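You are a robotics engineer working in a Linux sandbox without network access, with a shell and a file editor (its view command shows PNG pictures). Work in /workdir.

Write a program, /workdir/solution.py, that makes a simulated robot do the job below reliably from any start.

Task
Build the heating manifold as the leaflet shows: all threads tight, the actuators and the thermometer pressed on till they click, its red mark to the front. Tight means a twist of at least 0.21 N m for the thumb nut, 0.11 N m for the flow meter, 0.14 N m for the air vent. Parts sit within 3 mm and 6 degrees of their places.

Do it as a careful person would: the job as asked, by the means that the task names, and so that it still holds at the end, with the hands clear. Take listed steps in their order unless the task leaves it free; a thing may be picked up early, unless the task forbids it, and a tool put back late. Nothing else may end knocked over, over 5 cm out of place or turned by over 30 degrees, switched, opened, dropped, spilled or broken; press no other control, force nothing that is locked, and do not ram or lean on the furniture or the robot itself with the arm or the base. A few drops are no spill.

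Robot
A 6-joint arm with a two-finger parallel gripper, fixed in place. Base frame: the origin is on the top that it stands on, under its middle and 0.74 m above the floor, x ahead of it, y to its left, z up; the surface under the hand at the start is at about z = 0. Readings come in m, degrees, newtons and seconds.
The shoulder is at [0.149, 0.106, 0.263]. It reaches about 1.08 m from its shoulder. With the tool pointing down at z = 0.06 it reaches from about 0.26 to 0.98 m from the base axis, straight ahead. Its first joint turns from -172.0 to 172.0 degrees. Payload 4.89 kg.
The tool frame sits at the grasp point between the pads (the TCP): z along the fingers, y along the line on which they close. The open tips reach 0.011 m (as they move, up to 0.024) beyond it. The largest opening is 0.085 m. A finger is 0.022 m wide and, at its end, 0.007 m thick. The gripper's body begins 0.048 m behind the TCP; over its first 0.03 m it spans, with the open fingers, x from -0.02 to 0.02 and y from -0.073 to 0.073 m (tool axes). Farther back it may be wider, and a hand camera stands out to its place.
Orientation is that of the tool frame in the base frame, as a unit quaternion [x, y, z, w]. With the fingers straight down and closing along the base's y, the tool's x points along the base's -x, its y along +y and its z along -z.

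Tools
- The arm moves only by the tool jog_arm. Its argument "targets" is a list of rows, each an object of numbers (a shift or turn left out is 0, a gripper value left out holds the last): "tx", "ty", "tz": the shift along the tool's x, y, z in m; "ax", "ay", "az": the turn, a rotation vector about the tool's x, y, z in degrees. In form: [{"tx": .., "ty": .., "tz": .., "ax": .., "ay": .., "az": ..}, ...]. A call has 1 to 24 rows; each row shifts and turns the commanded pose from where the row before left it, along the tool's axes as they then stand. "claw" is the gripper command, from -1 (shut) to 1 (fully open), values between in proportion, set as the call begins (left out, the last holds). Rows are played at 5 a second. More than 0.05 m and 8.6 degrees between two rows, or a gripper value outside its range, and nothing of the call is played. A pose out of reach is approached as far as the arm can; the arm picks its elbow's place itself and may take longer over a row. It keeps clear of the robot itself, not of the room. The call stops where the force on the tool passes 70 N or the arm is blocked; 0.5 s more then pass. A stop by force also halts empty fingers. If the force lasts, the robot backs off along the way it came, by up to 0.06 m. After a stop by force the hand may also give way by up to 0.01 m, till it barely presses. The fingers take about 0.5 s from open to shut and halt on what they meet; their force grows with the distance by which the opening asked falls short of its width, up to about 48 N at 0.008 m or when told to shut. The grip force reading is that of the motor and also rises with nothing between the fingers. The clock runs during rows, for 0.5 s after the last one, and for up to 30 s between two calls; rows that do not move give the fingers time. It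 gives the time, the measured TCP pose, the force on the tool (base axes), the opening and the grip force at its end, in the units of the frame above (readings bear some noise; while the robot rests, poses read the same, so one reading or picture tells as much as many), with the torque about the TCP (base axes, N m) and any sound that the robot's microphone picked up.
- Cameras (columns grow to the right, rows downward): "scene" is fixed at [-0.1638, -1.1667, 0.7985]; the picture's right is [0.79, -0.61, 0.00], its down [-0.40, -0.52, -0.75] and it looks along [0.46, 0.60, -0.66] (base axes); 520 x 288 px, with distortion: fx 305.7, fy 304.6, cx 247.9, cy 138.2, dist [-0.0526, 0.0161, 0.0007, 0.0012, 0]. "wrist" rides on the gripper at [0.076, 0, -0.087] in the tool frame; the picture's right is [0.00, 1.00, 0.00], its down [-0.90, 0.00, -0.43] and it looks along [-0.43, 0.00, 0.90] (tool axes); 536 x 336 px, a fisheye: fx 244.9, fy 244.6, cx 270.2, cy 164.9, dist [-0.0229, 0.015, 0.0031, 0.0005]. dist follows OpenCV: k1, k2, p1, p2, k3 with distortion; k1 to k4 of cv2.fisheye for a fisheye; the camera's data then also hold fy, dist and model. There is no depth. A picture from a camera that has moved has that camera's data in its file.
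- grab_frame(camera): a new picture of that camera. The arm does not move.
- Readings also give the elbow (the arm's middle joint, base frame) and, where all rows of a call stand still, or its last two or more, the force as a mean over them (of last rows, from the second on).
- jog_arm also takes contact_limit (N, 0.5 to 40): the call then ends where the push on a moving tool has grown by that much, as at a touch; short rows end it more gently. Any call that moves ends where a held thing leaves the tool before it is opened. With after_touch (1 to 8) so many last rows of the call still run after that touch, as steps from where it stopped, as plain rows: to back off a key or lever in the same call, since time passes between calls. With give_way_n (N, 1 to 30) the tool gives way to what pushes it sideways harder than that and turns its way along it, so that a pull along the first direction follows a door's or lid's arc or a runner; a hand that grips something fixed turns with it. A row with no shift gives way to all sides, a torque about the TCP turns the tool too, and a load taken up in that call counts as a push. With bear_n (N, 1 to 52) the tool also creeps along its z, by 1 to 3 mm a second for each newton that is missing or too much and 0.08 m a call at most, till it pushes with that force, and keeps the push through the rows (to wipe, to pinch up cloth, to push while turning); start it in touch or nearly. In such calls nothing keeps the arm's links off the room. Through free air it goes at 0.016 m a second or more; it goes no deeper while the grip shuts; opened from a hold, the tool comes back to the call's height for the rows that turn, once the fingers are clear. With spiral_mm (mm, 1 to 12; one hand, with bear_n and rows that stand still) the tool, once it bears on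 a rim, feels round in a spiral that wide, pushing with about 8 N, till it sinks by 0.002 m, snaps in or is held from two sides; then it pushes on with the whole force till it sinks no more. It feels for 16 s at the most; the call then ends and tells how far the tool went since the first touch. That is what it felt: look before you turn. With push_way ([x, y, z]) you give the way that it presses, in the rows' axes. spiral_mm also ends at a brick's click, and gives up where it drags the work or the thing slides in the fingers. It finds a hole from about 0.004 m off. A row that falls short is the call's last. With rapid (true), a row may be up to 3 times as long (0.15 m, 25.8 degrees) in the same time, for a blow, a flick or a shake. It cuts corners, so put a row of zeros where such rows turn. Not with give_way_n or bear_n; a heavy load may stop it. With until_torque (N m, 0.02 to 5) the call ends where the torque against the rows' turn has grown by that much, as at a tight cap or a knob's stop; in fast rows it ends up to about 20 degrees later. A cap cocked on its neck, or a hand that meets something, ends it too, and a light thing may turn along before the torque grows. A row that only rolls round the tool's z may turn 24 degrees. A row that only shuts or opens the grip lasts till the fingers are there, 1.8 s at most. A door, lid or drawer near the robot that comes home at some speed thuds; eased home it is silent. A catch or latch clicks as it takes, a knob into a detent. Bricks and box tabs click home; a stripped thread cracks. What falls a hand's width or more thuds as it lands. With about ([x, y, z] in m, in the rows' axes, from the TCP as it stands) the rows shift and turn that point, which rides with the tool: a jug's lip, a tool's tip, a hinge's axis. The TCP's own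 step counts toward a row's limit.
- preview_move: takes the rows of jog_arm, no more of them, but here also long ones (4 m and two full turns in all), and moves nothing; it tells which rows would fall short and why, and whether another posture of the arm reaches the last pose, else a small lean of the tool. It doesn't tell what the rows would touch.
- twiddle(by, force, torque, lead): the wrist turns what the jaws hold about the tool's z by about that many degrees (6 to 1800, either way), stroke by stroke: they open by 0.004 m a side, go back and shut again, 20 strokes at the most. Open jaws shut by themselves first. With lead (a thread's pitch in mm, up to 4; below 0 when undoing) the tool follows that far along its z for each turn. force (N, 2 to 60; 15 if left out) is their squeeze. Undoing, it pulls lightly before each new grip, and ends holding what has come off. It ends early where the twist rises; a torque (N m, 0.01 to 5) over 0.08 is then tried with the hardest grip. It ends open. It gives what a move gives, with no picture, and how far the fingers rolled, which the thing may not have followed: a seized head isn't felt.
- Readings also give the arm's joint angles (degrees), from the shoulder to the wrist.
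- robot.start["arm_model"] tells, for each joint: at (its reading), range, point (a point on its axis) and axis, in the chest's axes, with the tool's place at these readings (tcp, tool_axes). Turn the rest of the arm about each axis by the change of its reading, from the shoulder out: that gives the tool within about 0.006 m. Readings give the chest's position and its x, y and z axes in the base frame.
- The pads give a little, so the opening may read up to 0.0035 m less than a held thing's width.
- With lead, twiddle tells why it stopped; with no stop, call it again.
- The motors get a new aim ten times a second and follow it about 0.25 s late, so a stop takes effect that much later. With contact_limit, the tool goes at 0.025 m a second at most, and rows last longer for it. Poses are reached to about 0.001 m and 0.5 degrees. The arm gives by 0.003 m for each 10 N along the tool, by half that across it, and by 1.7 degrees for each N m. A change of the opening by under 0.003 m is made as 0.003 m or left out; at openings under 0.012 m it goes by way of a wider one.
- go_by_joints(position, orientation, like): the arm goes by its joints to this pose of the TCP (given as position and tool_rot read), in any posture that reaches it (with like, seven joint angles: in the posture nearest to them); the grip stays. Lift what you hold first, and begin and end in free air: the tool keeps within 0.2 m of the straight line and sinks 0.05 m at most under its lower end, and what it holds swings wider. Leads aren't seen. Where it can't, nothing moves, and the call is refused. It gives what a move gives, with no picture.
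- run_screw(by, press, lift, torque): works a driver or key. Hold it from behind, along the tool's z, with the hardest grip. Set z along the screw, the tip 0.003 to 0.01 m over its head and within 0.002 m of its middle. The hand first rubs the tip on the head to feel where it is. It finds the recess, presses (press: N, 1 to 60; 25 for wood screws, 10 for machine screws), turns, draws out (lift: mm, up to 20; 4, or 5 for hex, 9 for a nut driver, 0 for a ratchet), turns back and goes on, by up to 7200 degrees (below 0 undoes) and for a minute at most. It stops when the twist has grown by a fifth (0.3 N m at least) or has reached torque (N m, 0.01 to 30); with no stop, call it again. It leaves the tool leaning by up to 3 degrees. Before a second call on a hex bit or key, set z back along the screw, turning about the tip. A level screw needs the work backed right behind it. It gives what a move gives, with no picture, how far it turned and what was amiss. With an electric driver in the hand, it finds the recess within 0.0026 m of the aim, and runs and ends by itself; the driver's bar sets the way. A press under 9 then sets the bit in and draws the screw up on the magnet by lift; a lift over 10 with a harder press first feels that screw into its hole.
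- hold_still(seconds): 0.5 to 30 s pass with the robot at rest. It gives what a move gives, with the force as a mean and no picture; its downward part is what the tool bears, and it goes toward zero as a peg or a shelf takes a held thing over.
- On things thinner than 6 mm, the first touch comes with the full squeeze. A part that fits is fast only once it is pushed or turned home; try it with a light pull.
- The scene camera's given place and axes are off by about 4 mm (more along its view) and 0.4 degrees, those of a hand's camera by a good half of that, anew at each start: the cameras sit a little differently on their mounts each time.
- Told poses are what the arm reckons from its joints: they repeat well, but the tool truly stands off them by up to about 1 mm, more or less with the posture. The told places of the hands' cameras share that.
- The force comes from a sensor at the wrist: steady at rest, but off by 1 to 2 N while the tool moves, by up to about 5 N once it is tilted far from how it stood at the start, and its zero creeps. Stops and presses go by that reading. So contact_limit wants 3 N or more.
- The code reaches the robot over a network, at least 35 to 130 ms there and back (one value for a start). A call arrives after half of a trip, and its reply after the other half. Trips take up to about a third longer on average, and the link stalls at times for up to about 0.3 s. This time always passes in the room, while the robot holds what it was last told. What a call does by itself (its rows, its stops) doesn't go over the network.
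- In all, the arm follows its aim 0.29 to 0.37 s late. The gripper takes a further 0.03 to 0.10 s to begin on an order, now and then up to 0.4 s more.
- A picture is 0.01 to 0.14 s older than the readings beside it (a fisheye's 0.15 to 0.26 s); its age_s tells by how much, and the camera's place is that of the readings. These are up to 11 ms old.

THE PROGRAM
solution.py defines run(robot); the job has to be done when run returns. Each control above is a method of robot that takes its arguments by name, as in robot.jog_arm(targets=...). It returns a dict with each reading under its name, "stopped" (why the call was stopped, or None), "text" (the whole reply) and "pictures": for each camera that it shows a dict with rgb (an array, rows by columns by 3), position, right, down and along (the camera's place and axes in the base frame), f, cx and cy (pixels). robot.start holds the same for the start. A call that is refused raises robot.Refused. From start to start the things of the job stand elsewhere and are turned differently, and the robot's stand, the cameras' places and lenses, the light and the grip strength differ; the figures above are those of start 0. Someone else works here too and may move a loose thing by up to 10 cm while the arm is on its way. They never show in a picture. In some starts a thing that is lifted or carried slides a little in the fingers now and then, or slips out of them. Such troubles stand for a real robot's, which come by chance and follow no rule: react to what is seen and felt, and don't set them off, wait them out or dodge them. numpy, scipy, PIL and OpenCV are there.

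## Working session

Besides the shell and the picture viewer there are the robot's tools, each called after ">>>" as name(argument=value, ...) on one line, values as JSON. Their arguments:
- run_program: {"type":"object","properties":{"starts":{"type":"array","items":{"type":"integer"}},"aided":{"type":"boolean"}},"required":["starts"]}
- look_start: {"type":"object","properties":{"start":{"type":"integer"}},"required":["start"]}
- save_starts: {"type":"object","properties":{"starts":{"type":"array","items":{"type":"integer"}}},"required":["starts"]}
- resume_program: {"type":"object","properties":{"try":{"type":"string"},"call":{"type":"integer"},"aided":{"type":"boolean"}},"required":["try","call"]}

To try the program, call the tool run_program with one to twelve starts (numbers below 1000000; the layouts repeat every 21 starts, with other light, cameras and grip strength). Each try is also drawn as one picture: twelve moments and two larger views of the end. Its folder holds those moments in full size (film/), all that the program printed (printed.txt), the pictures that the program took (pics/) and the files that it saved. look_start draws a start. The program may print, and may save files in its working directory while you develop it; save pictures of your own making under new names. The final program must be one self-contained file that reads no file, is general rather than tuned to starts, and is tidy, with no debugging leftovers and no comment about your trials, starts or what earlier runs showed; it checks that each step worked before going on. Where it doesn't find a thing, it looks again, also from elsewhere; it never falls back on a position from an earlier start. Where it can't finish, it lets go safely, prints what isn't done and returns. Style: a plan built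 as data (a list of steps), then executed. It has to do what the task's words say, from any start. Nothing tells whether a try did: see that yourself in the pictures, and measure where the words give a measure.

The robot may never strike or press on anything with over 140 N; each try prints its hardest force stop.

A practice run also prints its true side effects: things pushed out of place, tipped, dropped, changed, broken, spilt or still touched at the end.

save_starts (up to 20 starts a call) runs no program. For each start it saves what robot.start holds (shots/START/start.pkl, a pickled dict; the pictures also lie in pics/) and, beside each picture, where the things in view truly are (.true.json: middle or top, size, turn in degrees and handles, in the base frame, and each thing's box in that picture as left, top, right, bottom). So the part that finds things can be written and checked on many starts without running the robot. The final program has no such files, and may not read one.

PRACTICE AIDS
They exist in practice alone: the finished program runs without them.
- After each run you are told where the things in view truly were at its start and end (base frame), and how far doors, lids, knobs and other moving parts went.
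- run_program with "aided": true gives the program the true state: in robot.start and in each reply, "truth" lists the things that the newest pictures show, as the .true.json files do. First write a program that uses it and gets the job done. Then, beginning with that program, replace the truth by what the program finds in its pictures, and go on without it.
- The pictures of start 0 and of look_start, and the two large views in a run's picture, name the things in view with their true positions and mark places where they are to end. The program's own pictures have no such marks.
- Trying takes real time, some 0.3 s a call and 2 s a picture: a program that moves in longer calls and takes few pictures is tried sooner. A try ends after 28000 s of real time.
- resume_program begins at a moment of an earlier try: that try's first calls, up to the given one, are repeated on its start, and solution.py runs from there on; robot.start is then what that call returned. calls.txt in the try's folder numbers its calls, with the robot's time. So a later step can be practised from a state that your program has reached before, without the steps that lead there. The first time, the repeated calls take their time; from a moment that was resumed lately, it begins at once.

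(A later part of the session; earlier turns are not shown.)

```bash
cd /workdir; cat src/35_bench.py
```

```text
# ---------------------------------------------------------------- what lies where

SURE, LIKELY = 0.7, 0.55
ALL_FREE = (3, 3, 1.5, 6, 6, 6)


class Thing:
    """A part at the pose T. score tells how well the pictures bore that out."""

    def __init__(self, kind, T, score=1.0):
        self.kind, self.T, self.score = kind, T, score
        self.seated = self.fitted = False

    @property
    def middle(self):
        return apply(self.T, self.kind.middle)

    @property
    def tilt(self):
        return angle_between(self.T[:3, 2], Z)


def leeway(kind):
    """The bars mirror what is around them, which lowers their scores."""
    return 0.08 * (kind in BARS)


def both_ways(kind, places):
    return places + [place @ flat(0, 0, 0, 180) for place in places if kind.symmetry == 360]


def examine(method, views, kind, place, others):
    """The score and pose that a method of Bench finds for a part near place."""
    sighting = Sighting(views, kind, place @ pose(-kind.middle), others)
    return method(sighting, place) if sighting.views else (0.0, place)


def find_plate(views):
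    """The bare plate's pose on the table, or None."""
    chart = Chart(views, [unexplained(view, ROBOT_STAND) for view in views], np.eye(4), ((-300, 1100), (-1100, 1100)), 25, 8)
    best = (0.5, None)
    for place in both_ways(PLATE, chart.best(chart.shapes(PLATE), 6, 80, 80)):
        T = shifted(place, -Z * chart.height)
        sighting = Sighting(views, PLATE, T, Crowd(ROBOT_STAND))
        T = sighting.fit(sighting.align(T, 16)[1], (10, 10, 0, 0, 0, 3), (7, 5, 2.5))
        best = max(best, (sighting.score(T), T), key=lambda pair: pair[0])
    return best[1]


class Bench:
    """The kit, and the parts that have been found on and around it."""

    def __init__(self, kit):
        self.kit = kit
        self.plate, self.manifold = Thing(PLATE, kit), PLATE
        self.built, self.things, self.barred = [self.plate], [], []
        self.move_manifold(np.eye(4))

    def mark_fitted(self, thing):
        thing.fitted = True
        self.built.append(thing)
        self.manifold = Kind("manifold", self.manifold.solids + placed(thing.kind.solids, inverse(self.plate.T) @ thing.T), GREY, None, 360)
        self.move_manifold(np.eye(4))

    def move_manifold(self, change):
        change = flat(change[0, 3], change[1, 3], 0, heading(change[:3, 0]))
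        for thing in self.built:
            thing.T = change @ thing.T
        self.supports = Crowd(placed([BOARD, RACK] + CRADLES, self.kit) + placed(self.manifold.solids, self.plate.T))

    def track_manifold(self, view, host, held):
        """Corrects the manifold's pose, by all that shows of it and then by one part of it. Tells whether it showed well."""
        def sighting(kind, T, without):
            return Sighting([view], kind, T, Crowd(self.crowd(without + [held], floor=False).solids + placed(held.kind.solids, held.T)))

        whole = sighting(self.manifold, self.plate.T, self.built)
        starts = whole.likeliest(self.plate.T, lattice((-6, 6), (-6, 6), (0, 0)), 2) + [self.plate.T]
        T = max((whole.fit(start, (1.5, 1.5, 0, 0, 0, 0.5), (3, 2)) for start in starts), key=whole.edge_match)
        self.move_manifold(T @ inverse(self.plate.T))
        self.move_manifold(sighting(host.kind, host.T, [host]).fit(host.T, (0.5, 0.5, 0, 0, 0, 0.1), (2,)) @ inverse(host.T))
        return whole.edge_match(T) > 0.4

    def relocate_manifold(self, views):
        """Looks for the manifold up to a hand's width from where it was."""
        sighting, shifts = Sighting(views, self.manifold, self.plate.T, Crowd(ROBOT_STAND), most=1), 3 * lattice((-35, 35), (-35, 35), (0, 0))
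        sighting.gap = 16
        starts = [sighting.likeliest(self.plate.T @ flat(0, 0, 0, yaw), shifts, 1)[0] for yaw in range(-12, 13, 2)]
        T = max((sighting.fit(start, (3, 3, 0, 0, 0, 2), (4, 2.5)) for start in starts), key=sighting.edge_match)
        if sighting.edge_match(T) > 0.45:
            self.move_manifold(T @ inverse(self.plate.T))

    def allows(self, T):
        """Whether the arm reaches a tool pose, and has not failed to get to one much like it."""
        return reachable(T) and not any(alike(shifted(T, Z * (B - T)[2, 3]), B, 20, 14) for B in self.barred)

    def crowd(self, without=(), floor=True):
        solids = ROBOT_STAND + placed([LEAFLET, RACK] + CRADLES + [TABLE, BOARD] * floor, self.kit)
        for thing in [self.plate] + self.things:
            if thing not in without:
                solids = solids + placed(thing.kind.solids, thing.T)
        return Crowd(solids)

    def loose(self, kind):
        """The parts of a kind that are still to be fitted: first those on the manifold, then the most upright."""
        things = [thing for thing in self.things if thing.kind is kind and not thing.fitted]
        return sorted(things, key=lambda thing: (not thing.seated, thing.middle[2] < 70, thing.tilt // 5))

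    def missing(self, wanted):
        return Counter(wanted) - Counter(thing.kind for thing in self.things)

    def ground(self, points):
        """The height of what lies under each point of a part."""
        return self.supports.tops(points, max(points[:, 2].mean() + 8, RACK.high[2] + 1))

    def free_spots(self, radius, crowd):
        """Frames over level places with room for a part and the hand, the best first."""
        spots = apply(self.kit, np.mgrid[-300:260:25, -500:510:25, 0:1].reshape(3, -1).T)
        heights = np.array([self.supports.tops(spots + turn(Z * a) @ X * (radius + 15), 30) for a in range(0, 360, 30)])
        spots[:, 2] = heights[0]
        room = np.minimum(crowd.room(spots + Z * 10) - radius, 70)
        costs = 0.1 * np.abs(np.linalg.norm((spots - SHOULDER)[:, :2], axis=1) - 480) + 0.08 * np.linalg.norm(spots - self.kit[:3, 3], axis=1) - room
        good = (np.ptp(heights, axis=0) == 0) & (room > 20)
        return [pose(spot + Z * 15) for spot in spots[good][np.argsort(costs[good])] if Posture(spot + Z * 30, -Z).strain == 0]

    def free_berths(self, crowd):
        """Frames over the empty cradles and the plate's empty slots, with x along them."""
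        frames = [self.kit @ pose(berth + Z * 15) for berth in BERTHS] + [self.plate.T @ flat(x, 0, 70, 90) for x in (45, -45)]
        return [frame for frame in frames if crowd.room(frame[None, :3, 3]) > 20]

    def in_cradle(self, T):
        """Whether a bar at T is upright and lies along one of the cradles."""
        T = inverse(self.kit) @ T
        return T[2, 2] > 0.99 and abs(T[0, 0]) > 0.98 and np.abs(BERTHS[:, 1] - T[1, 3]).min() < 27

    def resting(self, kind, T):
        """T, raised or lowered till the part stands on what is under it, in the rack or in its cradle."""
        x, y = apply(inverse(self.kit), T[:3, 3])[:2]
        if T[2, 2] > 0.99 and kind.in_rack and RACK.distance(np.array([x, y, 20])) < 0:
            return shifted(T, Z * (kind.in_rack - T[2, 3]))
        if kind in BARS and self.in_cradle(T):
            return shifted(T, Z * (CRADLE_TOP - T[2, 3]))
        points = apply(T, kind.skin)
        return shifted(T, Z * np.max(self.ground(points) - points[:, 2]))

    def _laid(self, sighting, R, point):
        """The part turned by R and resting with its middle on the line of sight through a point."""
        kind, eye = sighting.kind, sighting.views[0].eye
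        for _ in range(2):
            T = self.resting(kind, pose(point - R @ kind.middle, R))
            point = eye + (point - eye) * (apply(T, kind.middle)[2] - eye[2]) / (point[2] - eye[2])
        return pose(point - R @ kind.middle, R)

    def _oddness(self, kind, T, others):
        """How much speaks against a part resting at T, other than upright."""
        points, tilt = apply(T, kind.skin), angle_between(T[:3, 2], Z)
        if min(tilt, 180 - tilt) < (3 if kind.long else 12):
            return 0.15
        heights, out = points[:, 2] - self.ground(points), points - apply(T, kind.middle)
        feet = out[heights < heights.min() + 2] @ unit(T[:3, 2] * (1, 1, 0))
        propped = np.ptp(self.ground(points + 5 * unit(out))) > 0 or others.clearance(points, 3) < 3
        steady = propped or feet.min() < 3 and feet.max() > -3
        rolled_over = kind.long * abs(T[2, 1] * T[2, 2])
        return 0.012 * np.clip(abs(heights.min()) - 1.2, 0, 6) + 0.1 * (not steady) + 0.15 * rolled_over

    def upright(self, sighting, place, least=0.5):
        """The score and pose of a part that stands upright with its middle showing near place."""
        kind, R, spin = sighting.kind, place[:3, :3], 5 * sighting.kind.long
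        match, T = sighting.align(self._laid(sighting, swing(R[:, 2], Z) @ R, place[:3, 3]), 16)
        if match < least:
            return 0.0, T
        T = sighting.fit(self.resting(kind, T), (6, 6, 0, 0, 0, spin), (5, 3))
        T = sighting.settle(self.resting(kind, T), (3, 3, 0, 0, 0, spin), 9)
        T = sighting.fit(self.resting(kind, T), (3, 3, 0, 0, 0, spin), (2.5,))
        in_rack = kind.in_rack and abs(T[2, 3] - kind.in_rack) < 0.1
        return sighting.score(T) + (0.08 if in_rack else 0.02), T

    def any_way(self, sighting, place):
        """As upright, for a part that may also be tilted, turned as place is or, if it is small, lie any way up."""
        kind, (score, level) = sighting.kind, self.upright(sighting, place, 0.25)
        found, point = [(score, level)], place[:3, 3]
        if score <= 0.48 * kind.long:
            return score, level
        if not kind.long and not kind.reversible:
            T = sighting.align(self._laid(sighting, turn(Y * 180), point), 12)[1]
            T = sighting.fit(self.resting(kind, T), (5, 5, 0, 0, 0, 0), (5, 3, 2.5))
            found.append((sighting.score(T), T))
        if kind.long:
            turns = [level[:3, :3] @ turn(v * side) for v in (Y * 6, Y * 14, X * 15, X * 35) for side in (-1, 1)]
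        else:
            turns = [turn(Z * a) @ turn(Y * tilt) for tilt in np.arange(22.5, 91 if kind.reversible else 160, 22.5)
                     for a in spread(0, 360, 30 / math.sin(math.radians(tilt)))]
        point = (point + apply(level, kind.middle)) / 2
        rough = sorted((sighting.align(self._laid(sighting, R, point), 10) for R in turns), key=lambda pair: -pair[0])
        for T in [level, place @ pose(-kind.middle)] + [T for match, T in rough[:4 if kind.long else 6] if match > 0.45]:
            T = sighting.fit(T, ALL_FREE, (5, 3, 2))
            laid = sighting.likeliest(self._laid(sighting, T[:3, :3], apply(T, kind.middle)), lattice((-4, 4), (-4, 4), (0, 0)), 1)[0]
            for T in (sighting.fit(T, ALL_FREE, (3, 2)), sighting.fit(laid, (3, 3, 0.3, 6, 6, 6), (3, 2))):
                found.append((sighting.score(T) - self._oddness(kind, T, sighting.others), T))
        score, T = max(found, key=lambda pair: pair[0])
        return score, T @ pose(2 * kind.middle, turn(Y * 180)) if kind.reversible and T[2, 2] < 0 else T

    def cradled(self, sighting, place):
        """As upright, for a bar in a cradle."""
        score, T = self.upright(sighting, place, 0.25) if self.in_cradle(place) else (0.0, place)
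        return score * self.in_cradle(T), T

    def tumbled(self, sighting, place):
        """As upright, for a bar that may lie on any of its sides, perhaps propped up. Its edges count more than its colours.

        The nearest view gives the line that it lies on, the others its height; then it is tried all ways round on that line."""
        kind, R, point = sighting.kind, turn(Z * heading(place[:3, 0])), place[:3, 3]
        nearest, axis = Sighting(sighting.views, kind, place, sighting.others, most=1), pose(Z * BAR_HEIGHT / 2)
        starts, beside = [place @ pose(-kind.middle)], lattice((-2, 2), (-16, 16), (0, 0)) * (20, 1.5, 0) @ R.T
        for roll in range(0, 180, 30):
            rests = (self._laid(sighting, R @ turn(Y * pitch) @ turn(X * roll), point) for pitch in range(-16, 17, 4))
            T = min(rests, key=lambda T: apply(T, kind.middle)[2])
            starts += [nearest.likeliest(nudged(T, np.r_[0, 0, 0, Z * yaw]), beside, 1)[0] for yaw in range(-12, 13, 2)]

        def slid(T, depth):
            shifts = lattice((-20, 20), (-depth, depth))[:, None] @ np.array([3 * T[:3, 0], 4 * unit(point - nearest.views[0].eye)])
            return sighting.fit(sighting.likeliest(T, shifts[:, 0], 1)[0], (3, 3, 3, 6, 6, 6), (6, 4, 2))

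        T = max((slid(T, 9 * (len(sighting.views) > 1)) for T in sorted(starts, key=nearest.edge_match)[-6:]), key=sighting.edge_match)
        alikes = (T @ axis @ pose(R=turn(Z * yaw) @ turn(X * roll)) @ inverse(axis) for yaw in (0, 180) for roll in range(0, 360, 30))
        return max((((sighting.score(T) + sighting.edge_match(T)) / 2, T) for T in (slid(T, 0) for T in alikes)), key=lambda pair: pair[0])

    def sits(self, thing, places, views, enough):
        """Whether the views show a part at one of some places on the manifold. If so, it is noted there."""
        sighting = Sighting(views, thing.kind, places[0], self.crowd(without=[thing], floor=False))
        fits = [sighting.fit(T, (1.5, 1.5, 0, 0, 0, thing.kind.long), reaches) for T in places for reaches in ((4, 2.5), (7, 4, 2.5))]
        T = max(fits, key=sighting.score)
        thing.score = sighting.score(T)
        thing.seated = thing.score > enough - leeway(thing.kind)
        if thing.seated:
            thing.T = T
        return thing.seated

    def refresh(self, thing, views):
        """Fits a loose part anew. False if the views don't show it there."""
        kind, others = thing.kind, self.crowd(without=[thing], floor=False)
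        if thing.seated:
            there = self.sits(thing, [thing.T], views, LIKELY - 0.1)
        else:
            method = self.any_way if kind not in BARS else self.cradled if self.in_cradle(thing.T) else self.tumbled
            thing.score, T = examine(method, views, kind, thing.T @ pose(kind.middle), others)
            there = thing.score > (LIKELY - 0.1 - leeway(kind) if np.linalg.norm(apply(T, kind.middle) - thing.middle) < 4 else LIKELY)
            thing.T = T if there else thing.T
        if there and kind is THERMOMETER:
            thing.T = next((T for T in (toward_mark(view, thing.T) for view in views[::-1]) if T is not None), thing.T)
        return there

    def search(self, views, wanted, extent=((-425, 357), (-605, 625))):
        """Adds the parts that the views show, up to the wanted number of each kind."""
        small, found = [kind for kind in wanted if not kind.long], []
        for kinds, method, enough, levels in ((BARS, self.cradled, LIKELY, (70,)), (BARS, self.tumbled, LIKELY, (70, 35)),
                                              ((STRAP,), self.any_way, LIKELY, (20,)),
                                              (small, self.upright, SURE, (20, 45)), (small, self.any_way, LIKELY, (20, 45))):
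            missing = self.missing(wanted)
            kinds = [kind for kind in kinds if missing[kind]]
            if not kinds or not views:
                continue
            others, doubtful, found = self.crowd(floor=False), found, []
            weights = [unexplained(view, others.solids, view.looks_on(TABLE, self.kit)) for view in views]
            charts = [Chart(views, weights, self.kit, extent, z, 4) for z in levels + (95,) * any(view.of_changes for view in views)]
            for kind in kinds:
                if kind.long:
                    places = sum((chart.best(chart.shapes(kind), missing[kind] + 2, kind.radius) for chart in charts), [])
                    places = places if method == self.tumbled else both_ways(kind, places)
                else:
                    count = sum(missing[other] for other in kinds if other.paint == kind.paint) + (14 if method == self.upright else 3)
                    places = charts[0].best(np.vstack([chart.spots(kind.paint) for chart in charts]), count)
                places += [T @ pose(kind.middle) for score, T, other in doubtful
                           if other is kind and score > LIKELY - leeway(kind) and self._has_room(kind, T)][:missing[kind]]
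                found += [examine(method, views, kind, place, others) + (kind,) for place in places]
            found.sort(key=lambda entry: -entry[0])
            for score, T, kind in found:
                if score > enough - leeway(kind) and self.missing(wanted)[kind] and self._has_room(kind, T):
                    self.things.append(Thing(kind, T, score))

    def _has_room(self, kind, T):
        """Whether a part at T would be clear of those already known."""
        core = apply(T, kind.middle + 0.6 * (kind.skin - kind.middle))
        return all(Crowd(placed(thing.kind.solids, thing.T)).clearance(core, 1) > 0 for thing in self.things)
```

```bash
cd /workdir; cat src/40_arm.py src/50_planning.py
```

```text
# ---------------------------------------------------------------- the arm

SHOULDER = np.array([60.0, 0.0, 263.0])
SIDE_STEP, WRIST_STEP, HAND_LENGTH = 134.0, 100.0, 242.0
SPAN = (168.0, 806.0)
MAX_ROLL = 160.0
PATIENCE = 3600.0


class Posture:
    """How the arm stands when its TCP is at p and the fingers point along way."""

    def __init__(self, p, way):
        wrist = p - HAND_LENGTH * way - SHOULDER
        first = math.atan2(wrist[1], wrist[0]) - math.asin(min(1.0, SIDE_STEP / math.hypot(wrist[0], wrist[1])))
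        out, left = np.array([math.cos(first), math.sin(first), 0]), np.array([-math.sin(first), math.cos(first), 0])
        step = unit(np.array([-way[2] * left[1], way[2] * left[0], way[0] * left[1] - way[1] * left[0]]))
        joint = wrist - WRIST_STEP * step
        self.zero_roll = -step
        self.links = SHOULDER + np.array([wrist, (wrist + joint) / 2, joint, joint - left * SIDE_STEP / 2, joint - left * SIDE_STEP])
        from_pole, span = math.degrees(first) + 103 + 0.02 * max(0, wrist @ out - 300), math.hypot(joint @ out, joint[2])
        self.possible = from_pole > 0 and joint @ out > 60 and SPAN[0] < span < SPAN[1]
        self.strain = 3 * max(0, 8 - from_pole) + 0.3 * max(0, SPAN[0] + 25 - span, span + 25 - SPAN[1])


def roll_of(T):
    """The last joint's angle at a tool pose."""
    zero = Posture(T[:3, 3], T[:3, 2]).zero_roll
    return math.degrees(math.atan2(-zero @ T[:3, 1], zero @ T[:3, 0]))


def rolled(p, way, roll):
    """The tool pose at p that points along way with the last joint at roll."""
    x = turn(way * roll) @ Posture(p, way).zero_roll
    return pose(p, np.array([x, np.cross(way, x), way]).T)


def in_reach(T):
    return Posture(T[:3, 3], T[:3, 2]).possible


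def strain(T):
    """A cost for poses near the arm's limits."""
    return Posture(T[:3, 3], T[:3, 2]).strain


def alike(A, B, distance, angle):
    return np.linalg.norm((A - B)[:3, 3]) < distance and np.linalg.norm(turn_of(A[:3, :3].T @ B[:3, :3])) < angle


def reachable(T):
    return in_reach(T) and abs(roll_of(T)) <= MAX_ROLL


def glide(A, B, step=46.0, bend=8.0):
    """Poses from A to B on a straight line; the last joint turns the way that keeps it in its range."""
    first, last = roll_of(A), roll_of(B)
    tilt = turn_of(swing(A[:3, 2], B[:3, 2]))
    count = max(1, math.ceil(np.linalg.norm(B[:3, 3] - A[:3, 3]) / step))
    while True:
        poses = [rolled(A[:3, 3] + s * (B[:3, 3] - A[:3, 3]), turn(s * tilt) @ A[:3, 2], first + s * (last - first))
                 for s in np.linspace(0, 1, count + 1)]
        most = max(np.linalg.norm(turn_of(a[:3, :3].T @ b[:3, :3])) for a, b in zip(poses, poses[1:]))
        if most <= bend:
            return poses[1:]
        count = math.ceil(count * most / bend)


def rows_through(start, poses):
    steps = [inverse(a) @ b for a, b in zip([start] + poses, poses)]
    return [dict(zip(("tx", "ty", "tz", "ax", "ay", "az"), np.round(np.r_[step[:3, 3] / 1000, turn_of(step[:3, :3])], 7).tolist()))
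            for step in steps]


class Setback(Exception):
    """Something did not go as planned; the step may be tried anew."""


class NoWay(Setback):
    """The arm can't get to a pose."""


class Bumped(Setback):
    """The arm met something on its way."""


class Missed(Setback):
    """A part could not be taken."""


class Jammed(Setback):
    """A part does not go down onto its seat."""


class Loose(Setback):
    """A part on its seat could not be made fast."""


class OutOfTime(Exception):
    """The job has taken far longer than it should."""


class Arm:
    """The robot's controls in mm and degrees, with the commanded pose kept track of."""

    def __init__(self, robot):
        self.robot = robot
        self.mount, self.gains = np.eye(4), np.ones(3)
        self.sounds, self.deadline = "", robot.start["clock"] + PATIENCE
        self._note(robot.start)
        self.aim = self.T

    def _note(self, reply):
        self.reply = reply
        self.T = pose(np.array(reply["position"]) * 1000, Rotation.from_quat(reply["tool_rot"]).as_matrix())
        self.opening, self.squeeze = reply["opening"] * 1000, reply["grip_force"]
        self.force = np.array(reply.get("mean force", reply["force"]), float)
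        self.sounds += str(reply.get("heard", ""))
        if reply["clock"] > self.deadline:
            self.deadline = math.inf
            raise OutOfTime("the time is up")
        return reply

    def twiddle(self, **arguments):
        reply = self._note(self.robot.twiddle(**arguments))
        self.aim = self.T
        return reply

    def can_follow(self, poses):
        some = [poses[k] for k in np.unique(np.linspace(0, len(poses) - 1, 24).round().astype(int))]
        return "fall short" not in self.robot.preview_move(targets=rows_through(self.aim, some))["text"]

    def jog(self, poses, opening=None, **options):
        """Plays a row for each pose. Returns why it stopped early, or None."""
        if opening is not None:
            options["claw"] = float(np.clip(opening / 42.5 - 1, -1, 1))
        for first in range(0, len(poses), 24):
            some = poses[first:first + 24]
            reply = self._note(self.robot.jog_arm(targets=rows_through(self.aim, some), **options))
            stopped = reply["stopped"] or ("out of reach" if "out of reach" in reply["text"] else None)
            self.aim = self.T if stopped or "bear_n" in options else some[-1]
            if stopped and "left the tool" in stopped:
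                raise Setback("it slipped out of the fingers")
            if stopped:
                return stopped

    def follow(self, poses, opening=None, rest=1):
        stopped = self.jog(poses + [poses[-1]] * rest, opening)
        if stopped:
            raise Bumped("the arm " + stopped)

    def steer(self, T):
        """Goes to T from where the tool really stands."""
        self.aim = self.T
        self.follow(glide(self.aim, T, step=15))

    def withdraw(self, T):
        """Goes straight to T; after a push, that takes a second go."""
        self.follow(glide(self.aim, T, step=15))
        if np.linalg.norm((self.T - T)[:3, 3]) > 2:
            self.steer(T)

    def feel_to(self, T, step=2.5, limit=5):
        """Moves to T till there is a touch, and tells whether there was one."""
        return bool(self.jog(glide(self.aim, T, step, 3) + [T], contact_limit=limit))

    def back_off(self, by):
        """Rises at least that far from where the tool stands."""
        self.aim, goal = self.T, self.T[2, 3] + by
        for _ in range(3):
            if self.T[2, 3] < goal:
                self.follow([shifted(self.aim, Z * (goal + 0.4 - self.T[2, 3]))])

    def advance(self, goal, way, free, beyond=0.0, point=(0, 0, 0)):
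        """Feels its way along a line to goal and beyond. Returns how far short of goal it ends.

        Up to free mm before goal, it pauses to steer a point of the tool onto its line."""
        for left in free + np.array([6.5, 3.5, 1.5, 0]):
            self.aim = self.T
            touched = self.feel_to(shifted(goal, -way * left), 5)
            if touched or np.linalg.norm(np.cross(apply(goal, point) - apply(self.T, point), way)) < 0.35:
                break
        if not touched:
            self.feel_to(shifted(self.aim, way * ((goal - self.T)[:3, 3] @ way + beyond)))
        return (goal - self.T)[:3, 3] @ way

    def roll_to(self, roll):
        """Turns the last joint alone."""
        by = roll - roll_of(self.aim)
        self.follow([self.aim @ flat(0, 0, 0, by * s) for s in np.linspace(0, 1, math.ceil(abs(by) / 23.5) + 2)[1:]])

    def swing_to(self, angle):
        """Turns the first joint alone."""
        by = angle - self.reply["joint angles"][0]
        self.follow([flat(*SHOULDER, by * s) @ pose(-SHOULDER) @ self.aim for s in np.linspace(0, 1, math.ceil(abs(by) / 2.5) + 2)[1:]], rest=0)

    def press(self, force, **options):
        """Pushes straight down with a force."""
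        return self.jog([self.aim] * 5, bear_n=force, push_way=(-self.aim[2, :3]).tolist(), **options)

    def feel_round(self, width):
        """Feels for a hole in a spiral, and tells whether the held part is in one."""
        return "sank" in (self.press(10, spiral_mm=width) or "")

    def claw(self, opening):
        self.jog([self.aim] * 2, opening)

    def grips(self):
        return self.squeeze > 8

    def holds(self, width):
        return self.grips() and -4.5 < self.opening - width < 2.5

    def look(self):
        return View(self.robot.grab_frame(camera="wrist")["pictures"]["wrist"], self.mount, self.gains, self.T, self.opening)
# ---------------------------------------------------------------- planning moves and grasps

CAMERA, SIGHT = np.array([76.0, 0, -87]), unit(np.array([-0.36, 0, 0.93]))
STAND_OFF = 45.0
REGRASP = 60.0
Grip = namedtuple("Grip", "tool width lean cost")
Grasp = namedtuple("Grasp", "tool lifted opening grip use")


@functools.lru_cache(None)
def hand_points(opening):
    solids = hand_solids(opening)
    fingers = [solid for solid in solids if solid.high[2] > -30]
    return skin_of(fingers, 5), skin_of([solid for solid in solids if solid not in fingers], 14)


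class Body:
    """The hand at some opening with the wrist behind it, and the points of what it holds."""

    def __init__(self, opening, load=None):
        self.fingers, self.rest = hand_points(round(opening))
        self.load = load

    def lowest(self, T):
        return min(apply(T, points)[:, 2].min() for points in (self.fingers, self.rest, self.load) if points is not None)

    def clearance(self, T, crowd, enough):
        groups = [(apply(T, self.fingers), 0), (apply(T, self.rest), 2), (Posture(T[:3, 3], T[:3, 2]).links, 60)]
        for points, margin in groups + ([] if self.load is None else [(apply(T, self.load), 0)]):
            enough = crowd.clearance(points, enough + margin) - margin
        return enough


def raised(T, height):
    """T lifted to a height, and moved toward or away from the robot as far as its reach demands."""
    T = shifted(T, Z * max(0, height - T[2, 3]))
    out = unit((T[:3, 3] - SHOULDER) * (1, 1, 0))
    for by in sorted(range(-200, 101, 10), key=abs):
        if in_reach(shifted(T, out * by)):
            return shifted(T, out * by)
    return T


def routes(start, goal, body, crowd, hub, margin, headroom, pace):
    """Clear ways from start to goal, the lowest first: up, across and slowly down, if need be by way of the hub."""
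    def clear(a, b, need):
        return all(in_reach(T) and body.clearance(T, crowd, need + 0.1) > need for T in glide(a, b, 18, 12)[::-1])

    leaving, arriving = (min(body.clearance(T, crowd, margin + 1) - 1, margin) for T in (start, goal))
    if np.linalg.norm((goal - start)[:2, 3]) < 40 and clear(start, goal, min(leaving, arriving)):
        yield glide(start, goal, 22)
    least = max(T[2, 3] - body.lowest(T) for T in (start, goal)) + headroom
    for by_hub, height in itertools.product((False, True), least + np.array([0, 25, 50, 75, 100, 130, 170, 220])):
        tops = [raised(start, height), raised(goal, height)]
        if by_hub:
            tops.insert(1, rolled(hub + Z * height, -Z, (roll_of(start) + roll_of(goal)) / 2))
        if (all(body.clearance(T, crowd, margin + 0.1) > margin for T in tops) and all(clear(a, b, margin) for a, b in zip(tops, tops[1:]))
                and clear(start, tops[0], min(leaving, 2)) and clear(tops[-1], goal, min(arriving, 2))):
            corners = [start] + tops + [goal]
            legs = [glide(a, b, 22 if b is goal else pace) + [b] for a, b in zip(corners, corners[1:]) if not np.allclose(a, b, atol=0.01)]
            yield sum(legs, [])[:-1] or [goal]


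def vantages(point, distance, bearing, plumb, crowd):
    """Clear tool poses that have the camera look at a point, best first.

    bearing is the side the camera should be on, and plumb how much it matters that it looks straight down."""
    out, found = unit((point - SHOULDER) * (1, 1, 0)), []
    for lean, side, off in itertools.product((0, 15, -15, 30, -30, 45), (0, 25), range(-180, 180, 30)):
        R = swing(-Z, turn(np.cross(out, Z) * lean + out * side) @ -Z) @ turn(Z * (bearing + off)) @ np.diag([1.0, -1, -1])
        T = pose(point - R @ (CAMERA + distance * SIGHT), R)
        if reachable(T):
            found.append((abs(lean) + side + 0.4 * abs(off) + plumb * angle_between(R @ SIGHT, -Z), T))
    return (T for _, T in sorted(found, key=lambda pair: pair[0]) if Body(60).clearance(T, crowd, 21) > 20)


@functools.lru_cache(None)
def grips_of(kind):
    """The ways to hold a part: tool poses in its frame, leaning from its axis about the line that the fingers close on."""
    width, low, high = kind.hold
    grips = []
    for lean, rise, side in itertools.product((0, 6, 12, 20, 30, 40, 50, 60, 75, 90, 105, 120, 135, 150, 180), (0, 1.5, 3, 4.5, 5.5), (-1, 1)):
        sin, cos = math.sin(math.radians(lean)), math.cos(math.radians(lean))
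        way, up = np.array([sin, 0, -cos]), np.array([cos, 0, sin])
        from_corner = 11 if kind.long else np.clip(0.4 * (high - low) / max(sin, 0.01), 4, 11)
        unheld = rise + from_corner * sin
        if lean <= 60:
            tip = Z * (low + unheld) + (11 - from_corner) * up + X * 10 * sin * kind.long
        elif lean >= 120:
            tip = Z * (high - unheld) - (11 - from_corner) * up
        else:
            tip, unheld = Z * (low + high) / 2 + way * (6 - rise), 0
        if (lean <= 40 and high - low - rise >= 4 + 2 * sin) if kind.long else high - low - unheld >= 3:
            tool = pose(tip - way * tip_reach(width), np.array([np.cross(side * Y, way), side * Y, way]).T)
            grips.append(Grip(tool, width, lean, lean + 4 * rise + (15 if side > 0 and lean else 0)))
    if kind in BARS:
        upside_down = pose(Z * BAR_HEIGHT, turn(X * 180))
        grips += [grip._replace(tool=upside_down @ grip.tool, cost=grip.cost + 150) for grip in grips]
    if kind is STRAP:
        grips += [grip._replace(tool=shifted(grip.tool, X * off), cost=grip.cost + abs(off) / 2) for grip in grips for off in (-45, -28, -12, 12, 28, 45)]
    if kind is not STRAP:  # lying down, it may be taken end to end; a bar from an outlet to the port over it
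        for off, side, past in itertools.product((-25, 25) if kind.long else (0,), (-1, 1), (4, -2)):
            way, zs = Y if kind.long else X, kind.skin[np.abs(kind.skin[:, 0] - off) < 22, 2]
            tip = np.array([off, 0, (zs.min() + zs.max()) / 2]) + way * past
            tool = pose(tip - way * tip_reach(np.ptp(zs)), np.array([np.cross(side * Z, way), side * Z, way]).T)
            grips.append(Grip(tool, np.ptp(zs), 90, 125 - past))
    return grips


def spins(step):
    return [flat(0, 0, 0, angle) for angle in range(0, 360, step or 15)]


def plan_grasp(thing, bench, now, cost_of_use, instead_of=None, step=15):
    """The best way to take a part, or None; holds are tried step degrees apart around it.

    cost_of_use(grip) tells what it costs to go on with a hold (None: it can't be used)."""
    around = Crowd(bench.crowd(without=[thing, instead_of], floor=False).solids + placed([TABLE, BOARD], shifted(bench.kit, -Z)))
    everything = Crowd(around.solids + placed(thing.kind.solids, thing.T))
    options, uses, best = [], {}, (np.inf, None)
    for (k, grip), spin in itertools.product(enumerate(grips_of(thing.kind)), spins(180 if thing.kind.long else step)):
        T = thing.T @ spin @ grip.tool
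        if T[2, 2] < -0.45:
            key = len(options) if thing.kind.symmetry else k
            options.append((grip.cost + 0.4 * angle_between(T[:3, 2], -Z), T, grip._replace(tool=spin @ grip.tool), key))
    for cost, T, grip, key in sorted(options, key=lambda option: option[0]):
        if cost >= best[0]:
            break
        approach = [T @ pose(-Z * back) for back in (0, 12, 28, STAND_OFF)]
        if uses.get(key, 0) is None or not (reachable(T) and bench.allows(approach[-1])):
            continue
        cost += 0.02 * abs(roll_of(T) - roll_of(now)) + strain(T) + 8 * (not alike(approach[-1], now, 10, 20))
        room = Body(grip.width).clearance(T, around, 8) if cost < best[0] else 0
        for gap in (7, 4, 2.5) if room > 0.7 else ():
            space = min(Body(grip.width + 2 * gap).clearance(P, everything, 6) for P in approach)
            if space > 1.5:
                lifted = shifted(T, Z * 20)
                if not reachable(lifted) or Body(grip.width).clearance(lifted, around, 2) < 1.5:
                    lifted, cost = approach[-1], cost + 40
                if key not in uses:
                    uses[key] = cost_of_use(grip)
                if uses[key] is not None:
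                    total = cost + uses[key] + 3 * (7 - gap) + 4 * max(0, min(gap, 5) - space) + 40 * (gap < 4) + 60 * (room < 1.5)
                    best = min(best, (total, Grasp(T, lifted, grip.width + 2 * gap, grip, uses[key])), key=lambda pair: pair[0])
                break
    return best[1]


def plan_placing(thing, in_hand, width, places, lift, bench, roll):
    """The cost and the tool pose for bringing a held part straight down from lift to the best of some places, or (None, None)."""
    options, best, crowd = [], (np.inf, None), bench.crowd(without=[thing])
    for place in places:
        T = place @ inverse(in_hand)
        if T[2, 2] < -0.45 and bench.allows(T) and reachable(shifted(T, Z * lift)):
            options.append((0.03 * abs(roll_of(T) - roll) + strain(T), T))
    for cost, T in sorted(options, key=lambda option: option[0]):
        if cost >= best[0]:
            break
        space = 6
        for height in np.linspace(0, lift, math.ceil(lift / 15) + 1):
            if space > 1.5:
                space = Body(width + 8).clearance(shifted(T, Z * height), crowd, space)
        if space > 1.5:
            best = min(best, (cost + 3 * (6 - space), T), key=lambda pair: pair[0])
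    return best if best[1] is not None else (None, None)


def rests_for(kind, tool, width):
    """How a part may be put down with a hold, as pairs of a cost and its rotation, the best first."""
    way, rests = tool[:3, 2], []
    axis = unit(np.cross(way, Z)) if abs(way[2]) < 0.99 else tool[:3, 1]
    for tilt in kind.rests:
        for R in (turn(axis * side * tilt) for side in (-1, 1)[:1 + bool(tilt)]):
            if (R @ way)[2] < -0.47 and Body(width + 8).lowest(pose(R=R) @ tool) > np.min(kind.skin @ R[2]) + (-10 if kind in BARS else 1.5):
                rests.append((REGRASP + tilt + 0.3 * angle_between(R @ way, -Z), R))
    return sorted(rests, key=lambda pair: pair[0])


def plan_resting(thing, in_hand, width, bench, now, cost_of_use):
    """Tool poses for putting a held part down where it can be taken with a better hold."""
    kind, others = thing.kind, bench.crowd(without=[thing], floor=False)
    spots = bench.free_berths(others) if kind in BARS else bench.free_spots(kind.radius, others)[:40:2]
    for (cost, R), (k, spot) in itertools.product(rests_for(kind, inverse(in_hand), width), enumerate(spots)):
        nearby = [[spot @ spin @ pose(Y * off - R @ kind.middle, R) for off in (0, -5, 5, -10, 10)] for spin in spins(180 if kind in BARS else 30)]
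        places = [min((bench.resting(kind, T) for T in some), key=lambda T: round(T[2, 3])) for some in nearby]
        T = plan_placing(thing, in_hand, width, places, 30, bench, wrap(roll_of(now) + 100 * k))[1]
        if T is None or strain(T):
            continue
        if R[2, 2] < 0.1:
            grasp = plan_grasp(Thing(kind, T @ in_hand), bench, T, cost_of_use, thing)
            if grasp is None or grasp.use >= REGRASP + 90:
                continue
        yield T
```

```bash
cd /workdir; cat src/60_job.py
```

```text
# ---------------------------------------------------------------- the job

LOOKOUTS = ((450, -300, 480), (300, -550, 480), (550, 50, 480), (400, 350, 480))
SURVEYS = ((90, ((0, 420), (0, 220), (-150, -20), (-150, -300), (70, -300))),
           (180, ((100, -450), (-200, -450), (-280, -150), (0, -120), (-250, 250), (100, 400))))
HOVER = 18.0
ATTEMPTS = 10


class Job:
    def __init__(self, robot):
        self.arm, self.bench = Arm(robot), None
        self.held, self.in_hand, self.width = None, None, None
        self.setbacks, self.before = Counter(), []

    # ---- getting about and looking around

    def travel(self, goal, opening=None):
        arm, bench = self.arm, self.bench
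        body = Body(max(arm.opening, opening or 0), apply(self.in_hand, self.held.kind.skin[::3]) if self.held else None)
        crowd, headroom = bench.crowd(without=[self.held]), 70 + 60 * self.setbacks[Bumped]
        ways = (itertools.islice(routes(arm.aim, goal, body, crowd, apply(bench.kit, -40 * X), margin, headroom, 30 if self.held else 46), 0, 12, 3)
                for margin in (15, 5))
        try:
            for poses in itertools.chain.from_iterable(ways):
                if arm.can_follow(poses):
                    return arm.follow(poses, opening)
            raise NoWay("there is no clear way")
        except (NoWay, Bumped):
            bench.barred.append(goal)
            raise

    def look_at(self, point, distance, bearing, plumb=1):
        """A view of a point in a list, which is empty if the camera can't get there."""
        for T in itertools.islice(vantages(point, distance, bearing, plumb, self.bench.crowd(without=[self.held])), 4):
            with contextlib.suppress(NoWay):
                self.travel(T, None if self.held else 0)
                return [self.arm.look()]
        return []

    def look_around(self, point, distance):
        bearing = heading(self.arm.aim[:3, 0])
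        return self.look_at(point, distance, bearing) + self.look_at(point, distance, bearing + 100)

    def find_kit(self):
        """Finds the plate from high up and measures it from close by. Returns the close views."""
        arm = self.arm
        arm.swing_to(max(arm.reply["joint angles"][0], -80))
        arm.follow(glide(arm.aim, raised(arm.aim, 400)), opening=0, rest=0)
        for lookout in LOOKOUTS:
            arm.follow(glide(arm.aim, rolled(np.array(lookout, float), -Z, 0)))
            rough = find_plate([arm.look()])
            if rough is None or not in_reach(rolled(apply(rough, Z * 340), -Z, 0)):
                continue
            arm.follow(glide(arm.aim, rolled(apply(rough, Z * 340), -Z, -45)))
            kit = find_plate([arm.look()])
            if kit is not None and np.linalg.norm(kit[:3, 3] - rough[:3, 3]) < 40:
                break
        else:
            raise Setback("the base plate is nowhere to be seen")
        arm.follow(glide(arm.aim, rolled(apply(kit, Z * 150), -Z, -135)))
        views = [arm.look()]
        for roll in (-45, 45, 135):
            arm.roll_to(roll)
            views.append(arm.look())
        sighting = Sighting(views, PLATE, kit, Crowd(ROBOT_STAND), most=4)
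        kit = max((sighting.fit(T, (8, 8, 0, 0, 0, 3), (10, 6, 3)) for T in both_ways(PLATE, [kit])), key=sighting.score)
        kit, arm.mount = calibrate(views, kit)
        arm.gains, self.bench = white_balance(views, kit), Bench(kit)
        for view in views:
            view.rebalance(arm.gains)
        return views

    def overview(self):
        return self.look_at(self.bench.plate.middle, 290, heading(self.bench.kit[:3, 0]), plumb=3)

    def changes(self):
        """The overview of this step taken again, showing only what has changed since."""
        for old in self.before:
            with contextlib.suppress(NoWay):
                self.travel(old.tool, 0)
                self.arm.steer(old.tool)
                return [self.arm.look().without(old, 280)]
        return []

    def find_manifold(self):
        self.bench.relocate_manifold(self.look_at(self.bench.plate.middle, 330, heading(self.arm.aim[:3, 0])))

    def survey(self, wanted, views=()):
        """Looks over the table, and again from elsewhere, till the wanted parts are known."""
        bench = self.bench
        for bearing, spots in SURVEYS:
            bench.things = [thing for thing in bench.things if thing.seated or thing.kind not in wanted or thing.score > SURE]
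            views = list(views) + sum((self.look_at(apply(bench.kit, (x, y, 20)), 330, heading(bench.kit[:3, 0]) + bearing) for x, y in spots), [])
            bench.search(views, wanted)
            if not bench.missing(wanted):
                return

    def find_again(self, step, thing, point, views):
        """Looks for a part on its seat, on the manifold and around a point. If it doesn't show, it is no longer counted as known."""
        bench = self.bench
        if not bench.sits(thing, self.stations(step), views, LIKELY):
            bench.things.remove(thing)
            x, y = apply(inverse(bench.kit), point)[:2]
            bench.search(self.changes() + views, {thing.kind: PARTS[thing.kind]}, ((x - 200, x + 200), (y - 200, y + 200)))

    # ---- taking and putting

    def placing(self, step, thing, in_hand, width, roll):
        """The cost and the tool pose for bringing a part to its halt with a given hold, or (None, None)."""
        if angle_between(in_hand[:3, 2], -Z) > step.kind.most_lean + (3 if self.held else 0):
            return None, None
        places = [shifted(self.seat(step), Z * step.halt) @ spin for spin in spins(step.kind.symmetry)]
        return plan_placing(thing, in_hand, width, places, step.entry - step.halt + HOVER, self.bench, -60 if isinstance(step.finish, Screw) else roll)

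    def cost_of_use(self, step, thing, grip):
        """What it takes to go on with a hold: setting the part in place, or else putting it down to take it anew."""
        cost = self.placing(step, thing, inverse(grip.tool), grip.width, 0)[0]
        return cost if cost is not None else next((cost for cost, _ in rests_for(thing.kind, grip.tool, grip.width)), None)

    def best_grasp(self, step, thing):
        plan = functools.partial(plan_grasp, thing, self.bench, self.arm.aim, functools.partial(self.cost_of_use, step, thing))
        return plan() or plan(step=4)

    def approach(self, step, thing):
        """Brings the open hand before a part and makes sure of how that lies. Returns the grasp, or None if there is none."""
        arm, bench, views = self.arm, self.bench, []
        for _ in range(8):
            grasp = self.best_grasp(step, thing)
            before = grasp and grasp.tool @ pose(-Z * STAND_OFF)
            if len(views) < 2 and (grasp is None or views and thing.tilt > 4):
                views += self.look_at(thing.middle, 175, heading(arm.aim[:3, 0]) + 100 * len(views))
            elif grasp is None:
                return None
            elif views and alike(arm.aim, before, 10, 20):
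                if not alike(arm.aim, before, 2, 2) or abs(arm.opening - grasp.opening) > 2:
                    arm.follow(glide(arm.aim, before), grasp.opening)
                return grasp
            else:
                with contextlib.suppress(NoWay):
                    self.travel(before, grasp.opening)
                    views.append(arm.look())
            if views and not bench.refresh(thing, views):
                views = self.look_around(thing.middle, 260)
                if not bench.refresh(thing, views):
                    self.find_again(step, thing, thing.middle, views)
                    raise Setback("it isn't where it was")
        return None

    def take(self, thing, grasp):
        arm, self.width = self.arm, grasp.grip.width
        tips = apply(grasp.tool, Body(self.width).fingers)
        low = np.min(tips[:, 2] - self.bench.supports.tops(tips, tips[:, 2].min() + 2)) < 4
        short = arm.advance(grasp.tool, grasp.tool[:3, 2], 8, 3 * low)
        if short < 3:
            if low or short > 1:  # the tips reach farther as they close
                arm.back_off(1)
            arm.claw(self.width - thing.kind.squeeze)
        if not arm.holds(self.width):
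            arm.claw(grasp.opening)
            arm.withdraw(grasp.tool @ pose(-Z * STAND_OFF))
            raise Missed("the fingers missed it")
        self.held, self.in_hand = thing, pose((inverse(arm.T) @ grasp.tool)[:3, 3] * (1, 0, 1)) @ inverse(grasp.grip.tool)
        lift = (grasp.lifted - grasp.tool)[:3, 3]
        if thing.seated and arm.feel_to(shifted(arm.aim, lift), limit=12):
            self.let_go(30)
            raise Setback("it is stuck on its seat")
        elif not thing.seated:
            arm.follow([shifted(arm.aim, lift * share) for share in (0.2, 0.5, 1)], rest=0)
        thing.seated = False
        self.check_grip()

    def fetch(self, step):
        for thing in self.bench.loose(step.kind):
            grasp = self.approach(step, thing)
            if grasp is not None:
                return self.take(thing, grasp)
        raise Missed("there is none that the hand can get at")

    def let_go(self, lift):
        """Opens the fingers and draws them up along the faces that they held."""
        here = self.arm.T
        self.held.T, self.held = here @ self.in_hand, None
        self.arm.claw(self.width + 8)
        self.arm.withdraw(shifted(here, lift * unit(Z - here[2, 1] * here[:3, 1])))

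    def put_down(self, step):
        """Puts the held part on a free place, as upright as may be."""
        thing = self.held
        places = plan_resting(thing, self.in_hand, self.width, self.bench, self.arm.aim, functools.partial(self.cost_of_use, step, thing))
        for T in itertools.islice(places, 4):
            with contextlib.suppress(NoWay):
                self.travel(shifted(T, Z * 20))
                self.check_grip()
                self.arm.feel_to(shifted(T, -Z * 12))
                self.let_go(30)
                if thing.tilt < 75 and 0 in thing.kind.rests and thing.kind not in BARS:
                    thing.T = self.bench.resting(thing.kind, pose(thing.T[:3, 3], swing(thing.T[:3, 2], Z) @ thing.T[:3, :3]))
                return
        raise Setback("there is no place to put it down")

    def check_grip(self):
        if not self.arm.grips():
            raise Setback("it slipped in the fingers")
        self.width = self.width if self.arm.holds(self.width) else self.arm.opening + 0.5

    def check_hold(self, view):
        """Corrects the part's pose in the hand from a picture."""
        self.check_grip()
        kind = self.held.kind
        T = fit_held(view, kind, view.tool @ self.in_hand, tip_reach(self.width))
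        T = toward_mark(view, T) if kind is THERMOMETER else T
        if T is None:
            raise Jammed("its mark doesn't show")
        self.held.T, self.in_hand = T, inverse(view.tool) @ T

    def insert(self, step):
        """Brings the held part over its seat and down to its halt. False if that can't be done with this hold."""
        arm, depth = self.arm, step.entry - step.halt
        for looks in range(4):
            goal = self.placing(step, self.held, self.in_hand, self.width, roll_of(arm.aim))[1]
            if goal is None:
                return False
            hover = shifted(goal, Z * (depth + HOVER))
            if looks and alike(arm.aim, hover, 3, 5):
                break
            self.travel(hover)
            view = arm.look()
            self.check_hold(view)
            if not self.bench.track_manifold(view, self.host(step), self.held) and not looks:
                self.find_manifold()
        short, entered = arm.advance(goal, -Z, depth + 3.5, 4, self.in_hand[:3, 3]), True
        if depth < 3:  # its height doesn't tell whether it is in the hole or on the rim
            entered = arm.feel_round(4)
        elif short > 3.5:
            arm.feel_round(3)
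            arm.feel_to(shifted(arm.aim, Z * (goal[2, 3] - 4 - arm.aim[2, 3])))
        self.check_grip()
        if not entered or arm.T[2, 3] - goal[2, 3] > 3.5:
            above = shifted(arm.T, Z * (hover[2, 3] - arm.T[2, 3]))
            if entered or not arm.feel_to(above, limit=20):  # a thread that has caught holds it back
                arm.withdraw(above)
                raise Jammed("it doesn't go in")
        self.held.T, self.held.seated = goal @ self.in_hand, True
        return True

    # ---- making fast

    def reach_down(self, point, opening, roll):
        """Comes straight down till the finger tips are at a point. Returns how far above it a touch stopped them."""
        goal = rolled(point + Z * tip_reach(opening), -Z, roll)
        self.travel(shifted(goal, Z * 35), opening)
        return self.arm.advance(goal, -Z, 14)

    def screw(self, step, thing):
        arm, (width, low, _) = self.arm, thing.kind.hold
        if self.held:
            tips = apply(inverse(self.in_hand), Z * tip_reach(self.width))
            if angle_between(self.in_hand[:3, 2], -Z) > 4 or np.linalg.norm(tips[:2]) > 2 or tips[2] > low + 3:
                self.let_go(35)
        risen = np.clip((thing.T - self.seat(step))[2, 3], 0, step.halt)
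        if not self.held and self.reach_down(apply(self.seat(step), Z * (risen + low + 1)), width + 10, -60) > 3:
            arm.withdraw(shifted(arm.T, Z * 35))
            raise Loose("the fingers met something")
        self.held = None
        for _ in range(math.ceil(step.halt / step.finish.lead / 2.5) + 1):
            text = arm.twiddle(by=900, force=15, torque=step.finish.torque, lead=step.finish.lead)["text"]
            if "stopped" in text:
                break
        arm.claw(width + 10)
        arm.withdraw(shifted(arm.T, Z * 50))
        if "rose to the torque" not in text:
            raise Loose("it doesn't come tight")

    def press(self, step, thing):
        arm = self.arm
        if self.held:
            arm.press(20)
            self.let_go(45)
        if "snap" not in arm.sounds:
            self.reach_down(apply(self.seat(step), Z * thing.kind.skin[:, 2].max()), 0, roll_of(arm.aim))
            above = shifted(arm.T, Z * 35)
            for force in step.finish.forces:
                if "snap" not in arm.sounds:
                    arm.press(force)
            arm.withdraw(above)
        if "snap" not in arm.sounds:
            raise Loose("it doesn't click")

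    def confirm(self, step, thing):
        """Makes sure by eye that a part is on its seat."""
        home = min((self.seat(step) @ spin for spin in spins(step.kind.symmetry)), key=lambda T: -T[:3, 0] @ thing.T[:3, 0])
        bench, point = self.bench, home[:3, 3]
        if not (bench.sits(thing, [home], [self.arm.look()], LIKELY - 0.05) or bench.sits(thing, [home], self.look_around(point, 220), LIKELY - 0.1)):
            thing.seated = True
            raise Loose("it isn't on its seat")
        thing.T = thing.T if step.kind.long else home
        bench.mark_fitted(thing)

    # ---- the steps

    def host(self, step):
        return next(thing for thing in self.bench.built if thing.kind is step.host)

    def seat(self, step):
        return self.host(step).T @ step.seat

    def stations(self, step):
        """Poses of a part on its way from its halt to its seat."""
        return [shifted(self.seat(step), Z * height) for height in np.linspace(step.halt, 0, math.ceil(step.halt / 3) + 1)]

    def attempt(self, step):
        """One go at a step. False if the part had to be put down first."""
        if not self.held and not self.bench.loose(step.kind):
            self.survey({step.kind: PARTS[step.kind]})
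        thing = self.held or next(iter(self.bench.loose(step.kind)), None)
        if thing is None:
            raise Missed("it is nowhere to be seen")
        if not thing.seated or self.due(Loose) or step.kind is THERMOMETER and not self.setbacks[Loose]:
            if not self.held:
                self.fetch(step)
            thing = self.held
            if self.due(Jammed) or not self.insert(step):
                self.put_down(step)
                return False
        if isinstance(step.finish, Screw):
            self.screw(step, thing)
        elif isinstance(step.finish, Press):
            self.press(step, thing)
        elif self.held:
            self.let_go(step.entry + HOVER + 10)
        self.confirm(step, thing)
        return True

    def due(self, trouble):
        """Whether a trouble has come twice since it was last seen to, so that another way is called for."""
        twice = self.setbacks[trouble] >= 2
        if twice:
            del self.setbacks[trouble]
        return twice

    def recover(self, step, setback):
        """Takes stock after a setback."""
        arm, bench = self.arm, self.bench
        if isinstance(setback, Bumped):
            arm.feel_to(shifted(arm.aim, Z * 50), step=5, limit=15)
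            self.find_manifold()
        if self.held:
            arm.follow([arm.aim] * 3)
            if arm.grips():
                return self.check_grip()
            thing, self.held = self.held, None
            point = apply(arm.T @ self.in_hand, thing.kind.middle) * (1, 1, 0)
            arm.claw(self.width + 6)
            arm.withdraw(shifted(arm.T, Z * 25))
            self.find_again(step, thing, point, self.look_around(point, 290))
        elif self.due(Missed):
            bench.things = [thing for thing in bench.things if thing.fitted or thing.seated]
            self.survey(PARTS)
        for thing in bench.loose(step.kind):
            if thing.seated and self.setbacks[Loose]:
                self.find_again(step, thing, thing.middle, self.look_around(thing.middle, 220))

    def do(self, step):
        """Tries a step till it is done."""
        self.setbacks.clear()
        self.arm.sounds, self.bench.barred, self.before, upset = "", [], [], None
        for _ in range(ATTEMPTS):
            try:
                if upset:
                    self.recover(step, upset)
                upset, self.before = None, self.before or self.overview()
                if self.attempt(step):
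                    return
            except Setback as setback:
                print(f"{step.kind.name}: {setback}")
                self.setbacks[type(setback)] += 1
                upset = setback
            if self.setbacks[Bumped] > 2:
                break
        raise Setback(f"the {step.kind.name} could not be fitted")

    def stand_clear(self, step):
        """Sets down what is held and lifts the hand away."""
        arm = self.arm
        with contextlib.suppress(Setback):
            if self.held:
                self.put_down(step)
        with contextlib.suppress(Setback):
            if self.held:
                arm.feel_to(shifted(arm.aim, -Z * arm.aim[2, 3]), step=5)
                self.let_go(30)
        with contextlib.suppress(Setback):
            arm.follow(glide(arm.aim, shifted(arm.aim, Z * 40)))
            arm.follow(glide(arm.aim, raised(arm.aim, 260)))


def run(robot):
    job, left = Job(robot), list(PLAN)
    try:
        job.survey(PARTS, job.find_kit())
        while left:
            job.do(left[0])
            left.pop(0)
    except (Setback, OutOfTime, robot.Refused) as trouble:
        print(f"Stopped: {trouble}. Not fitted:", ", ".join(step.kind.name for step in left))
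    job.stand_clear(left[0] if left else None)
```

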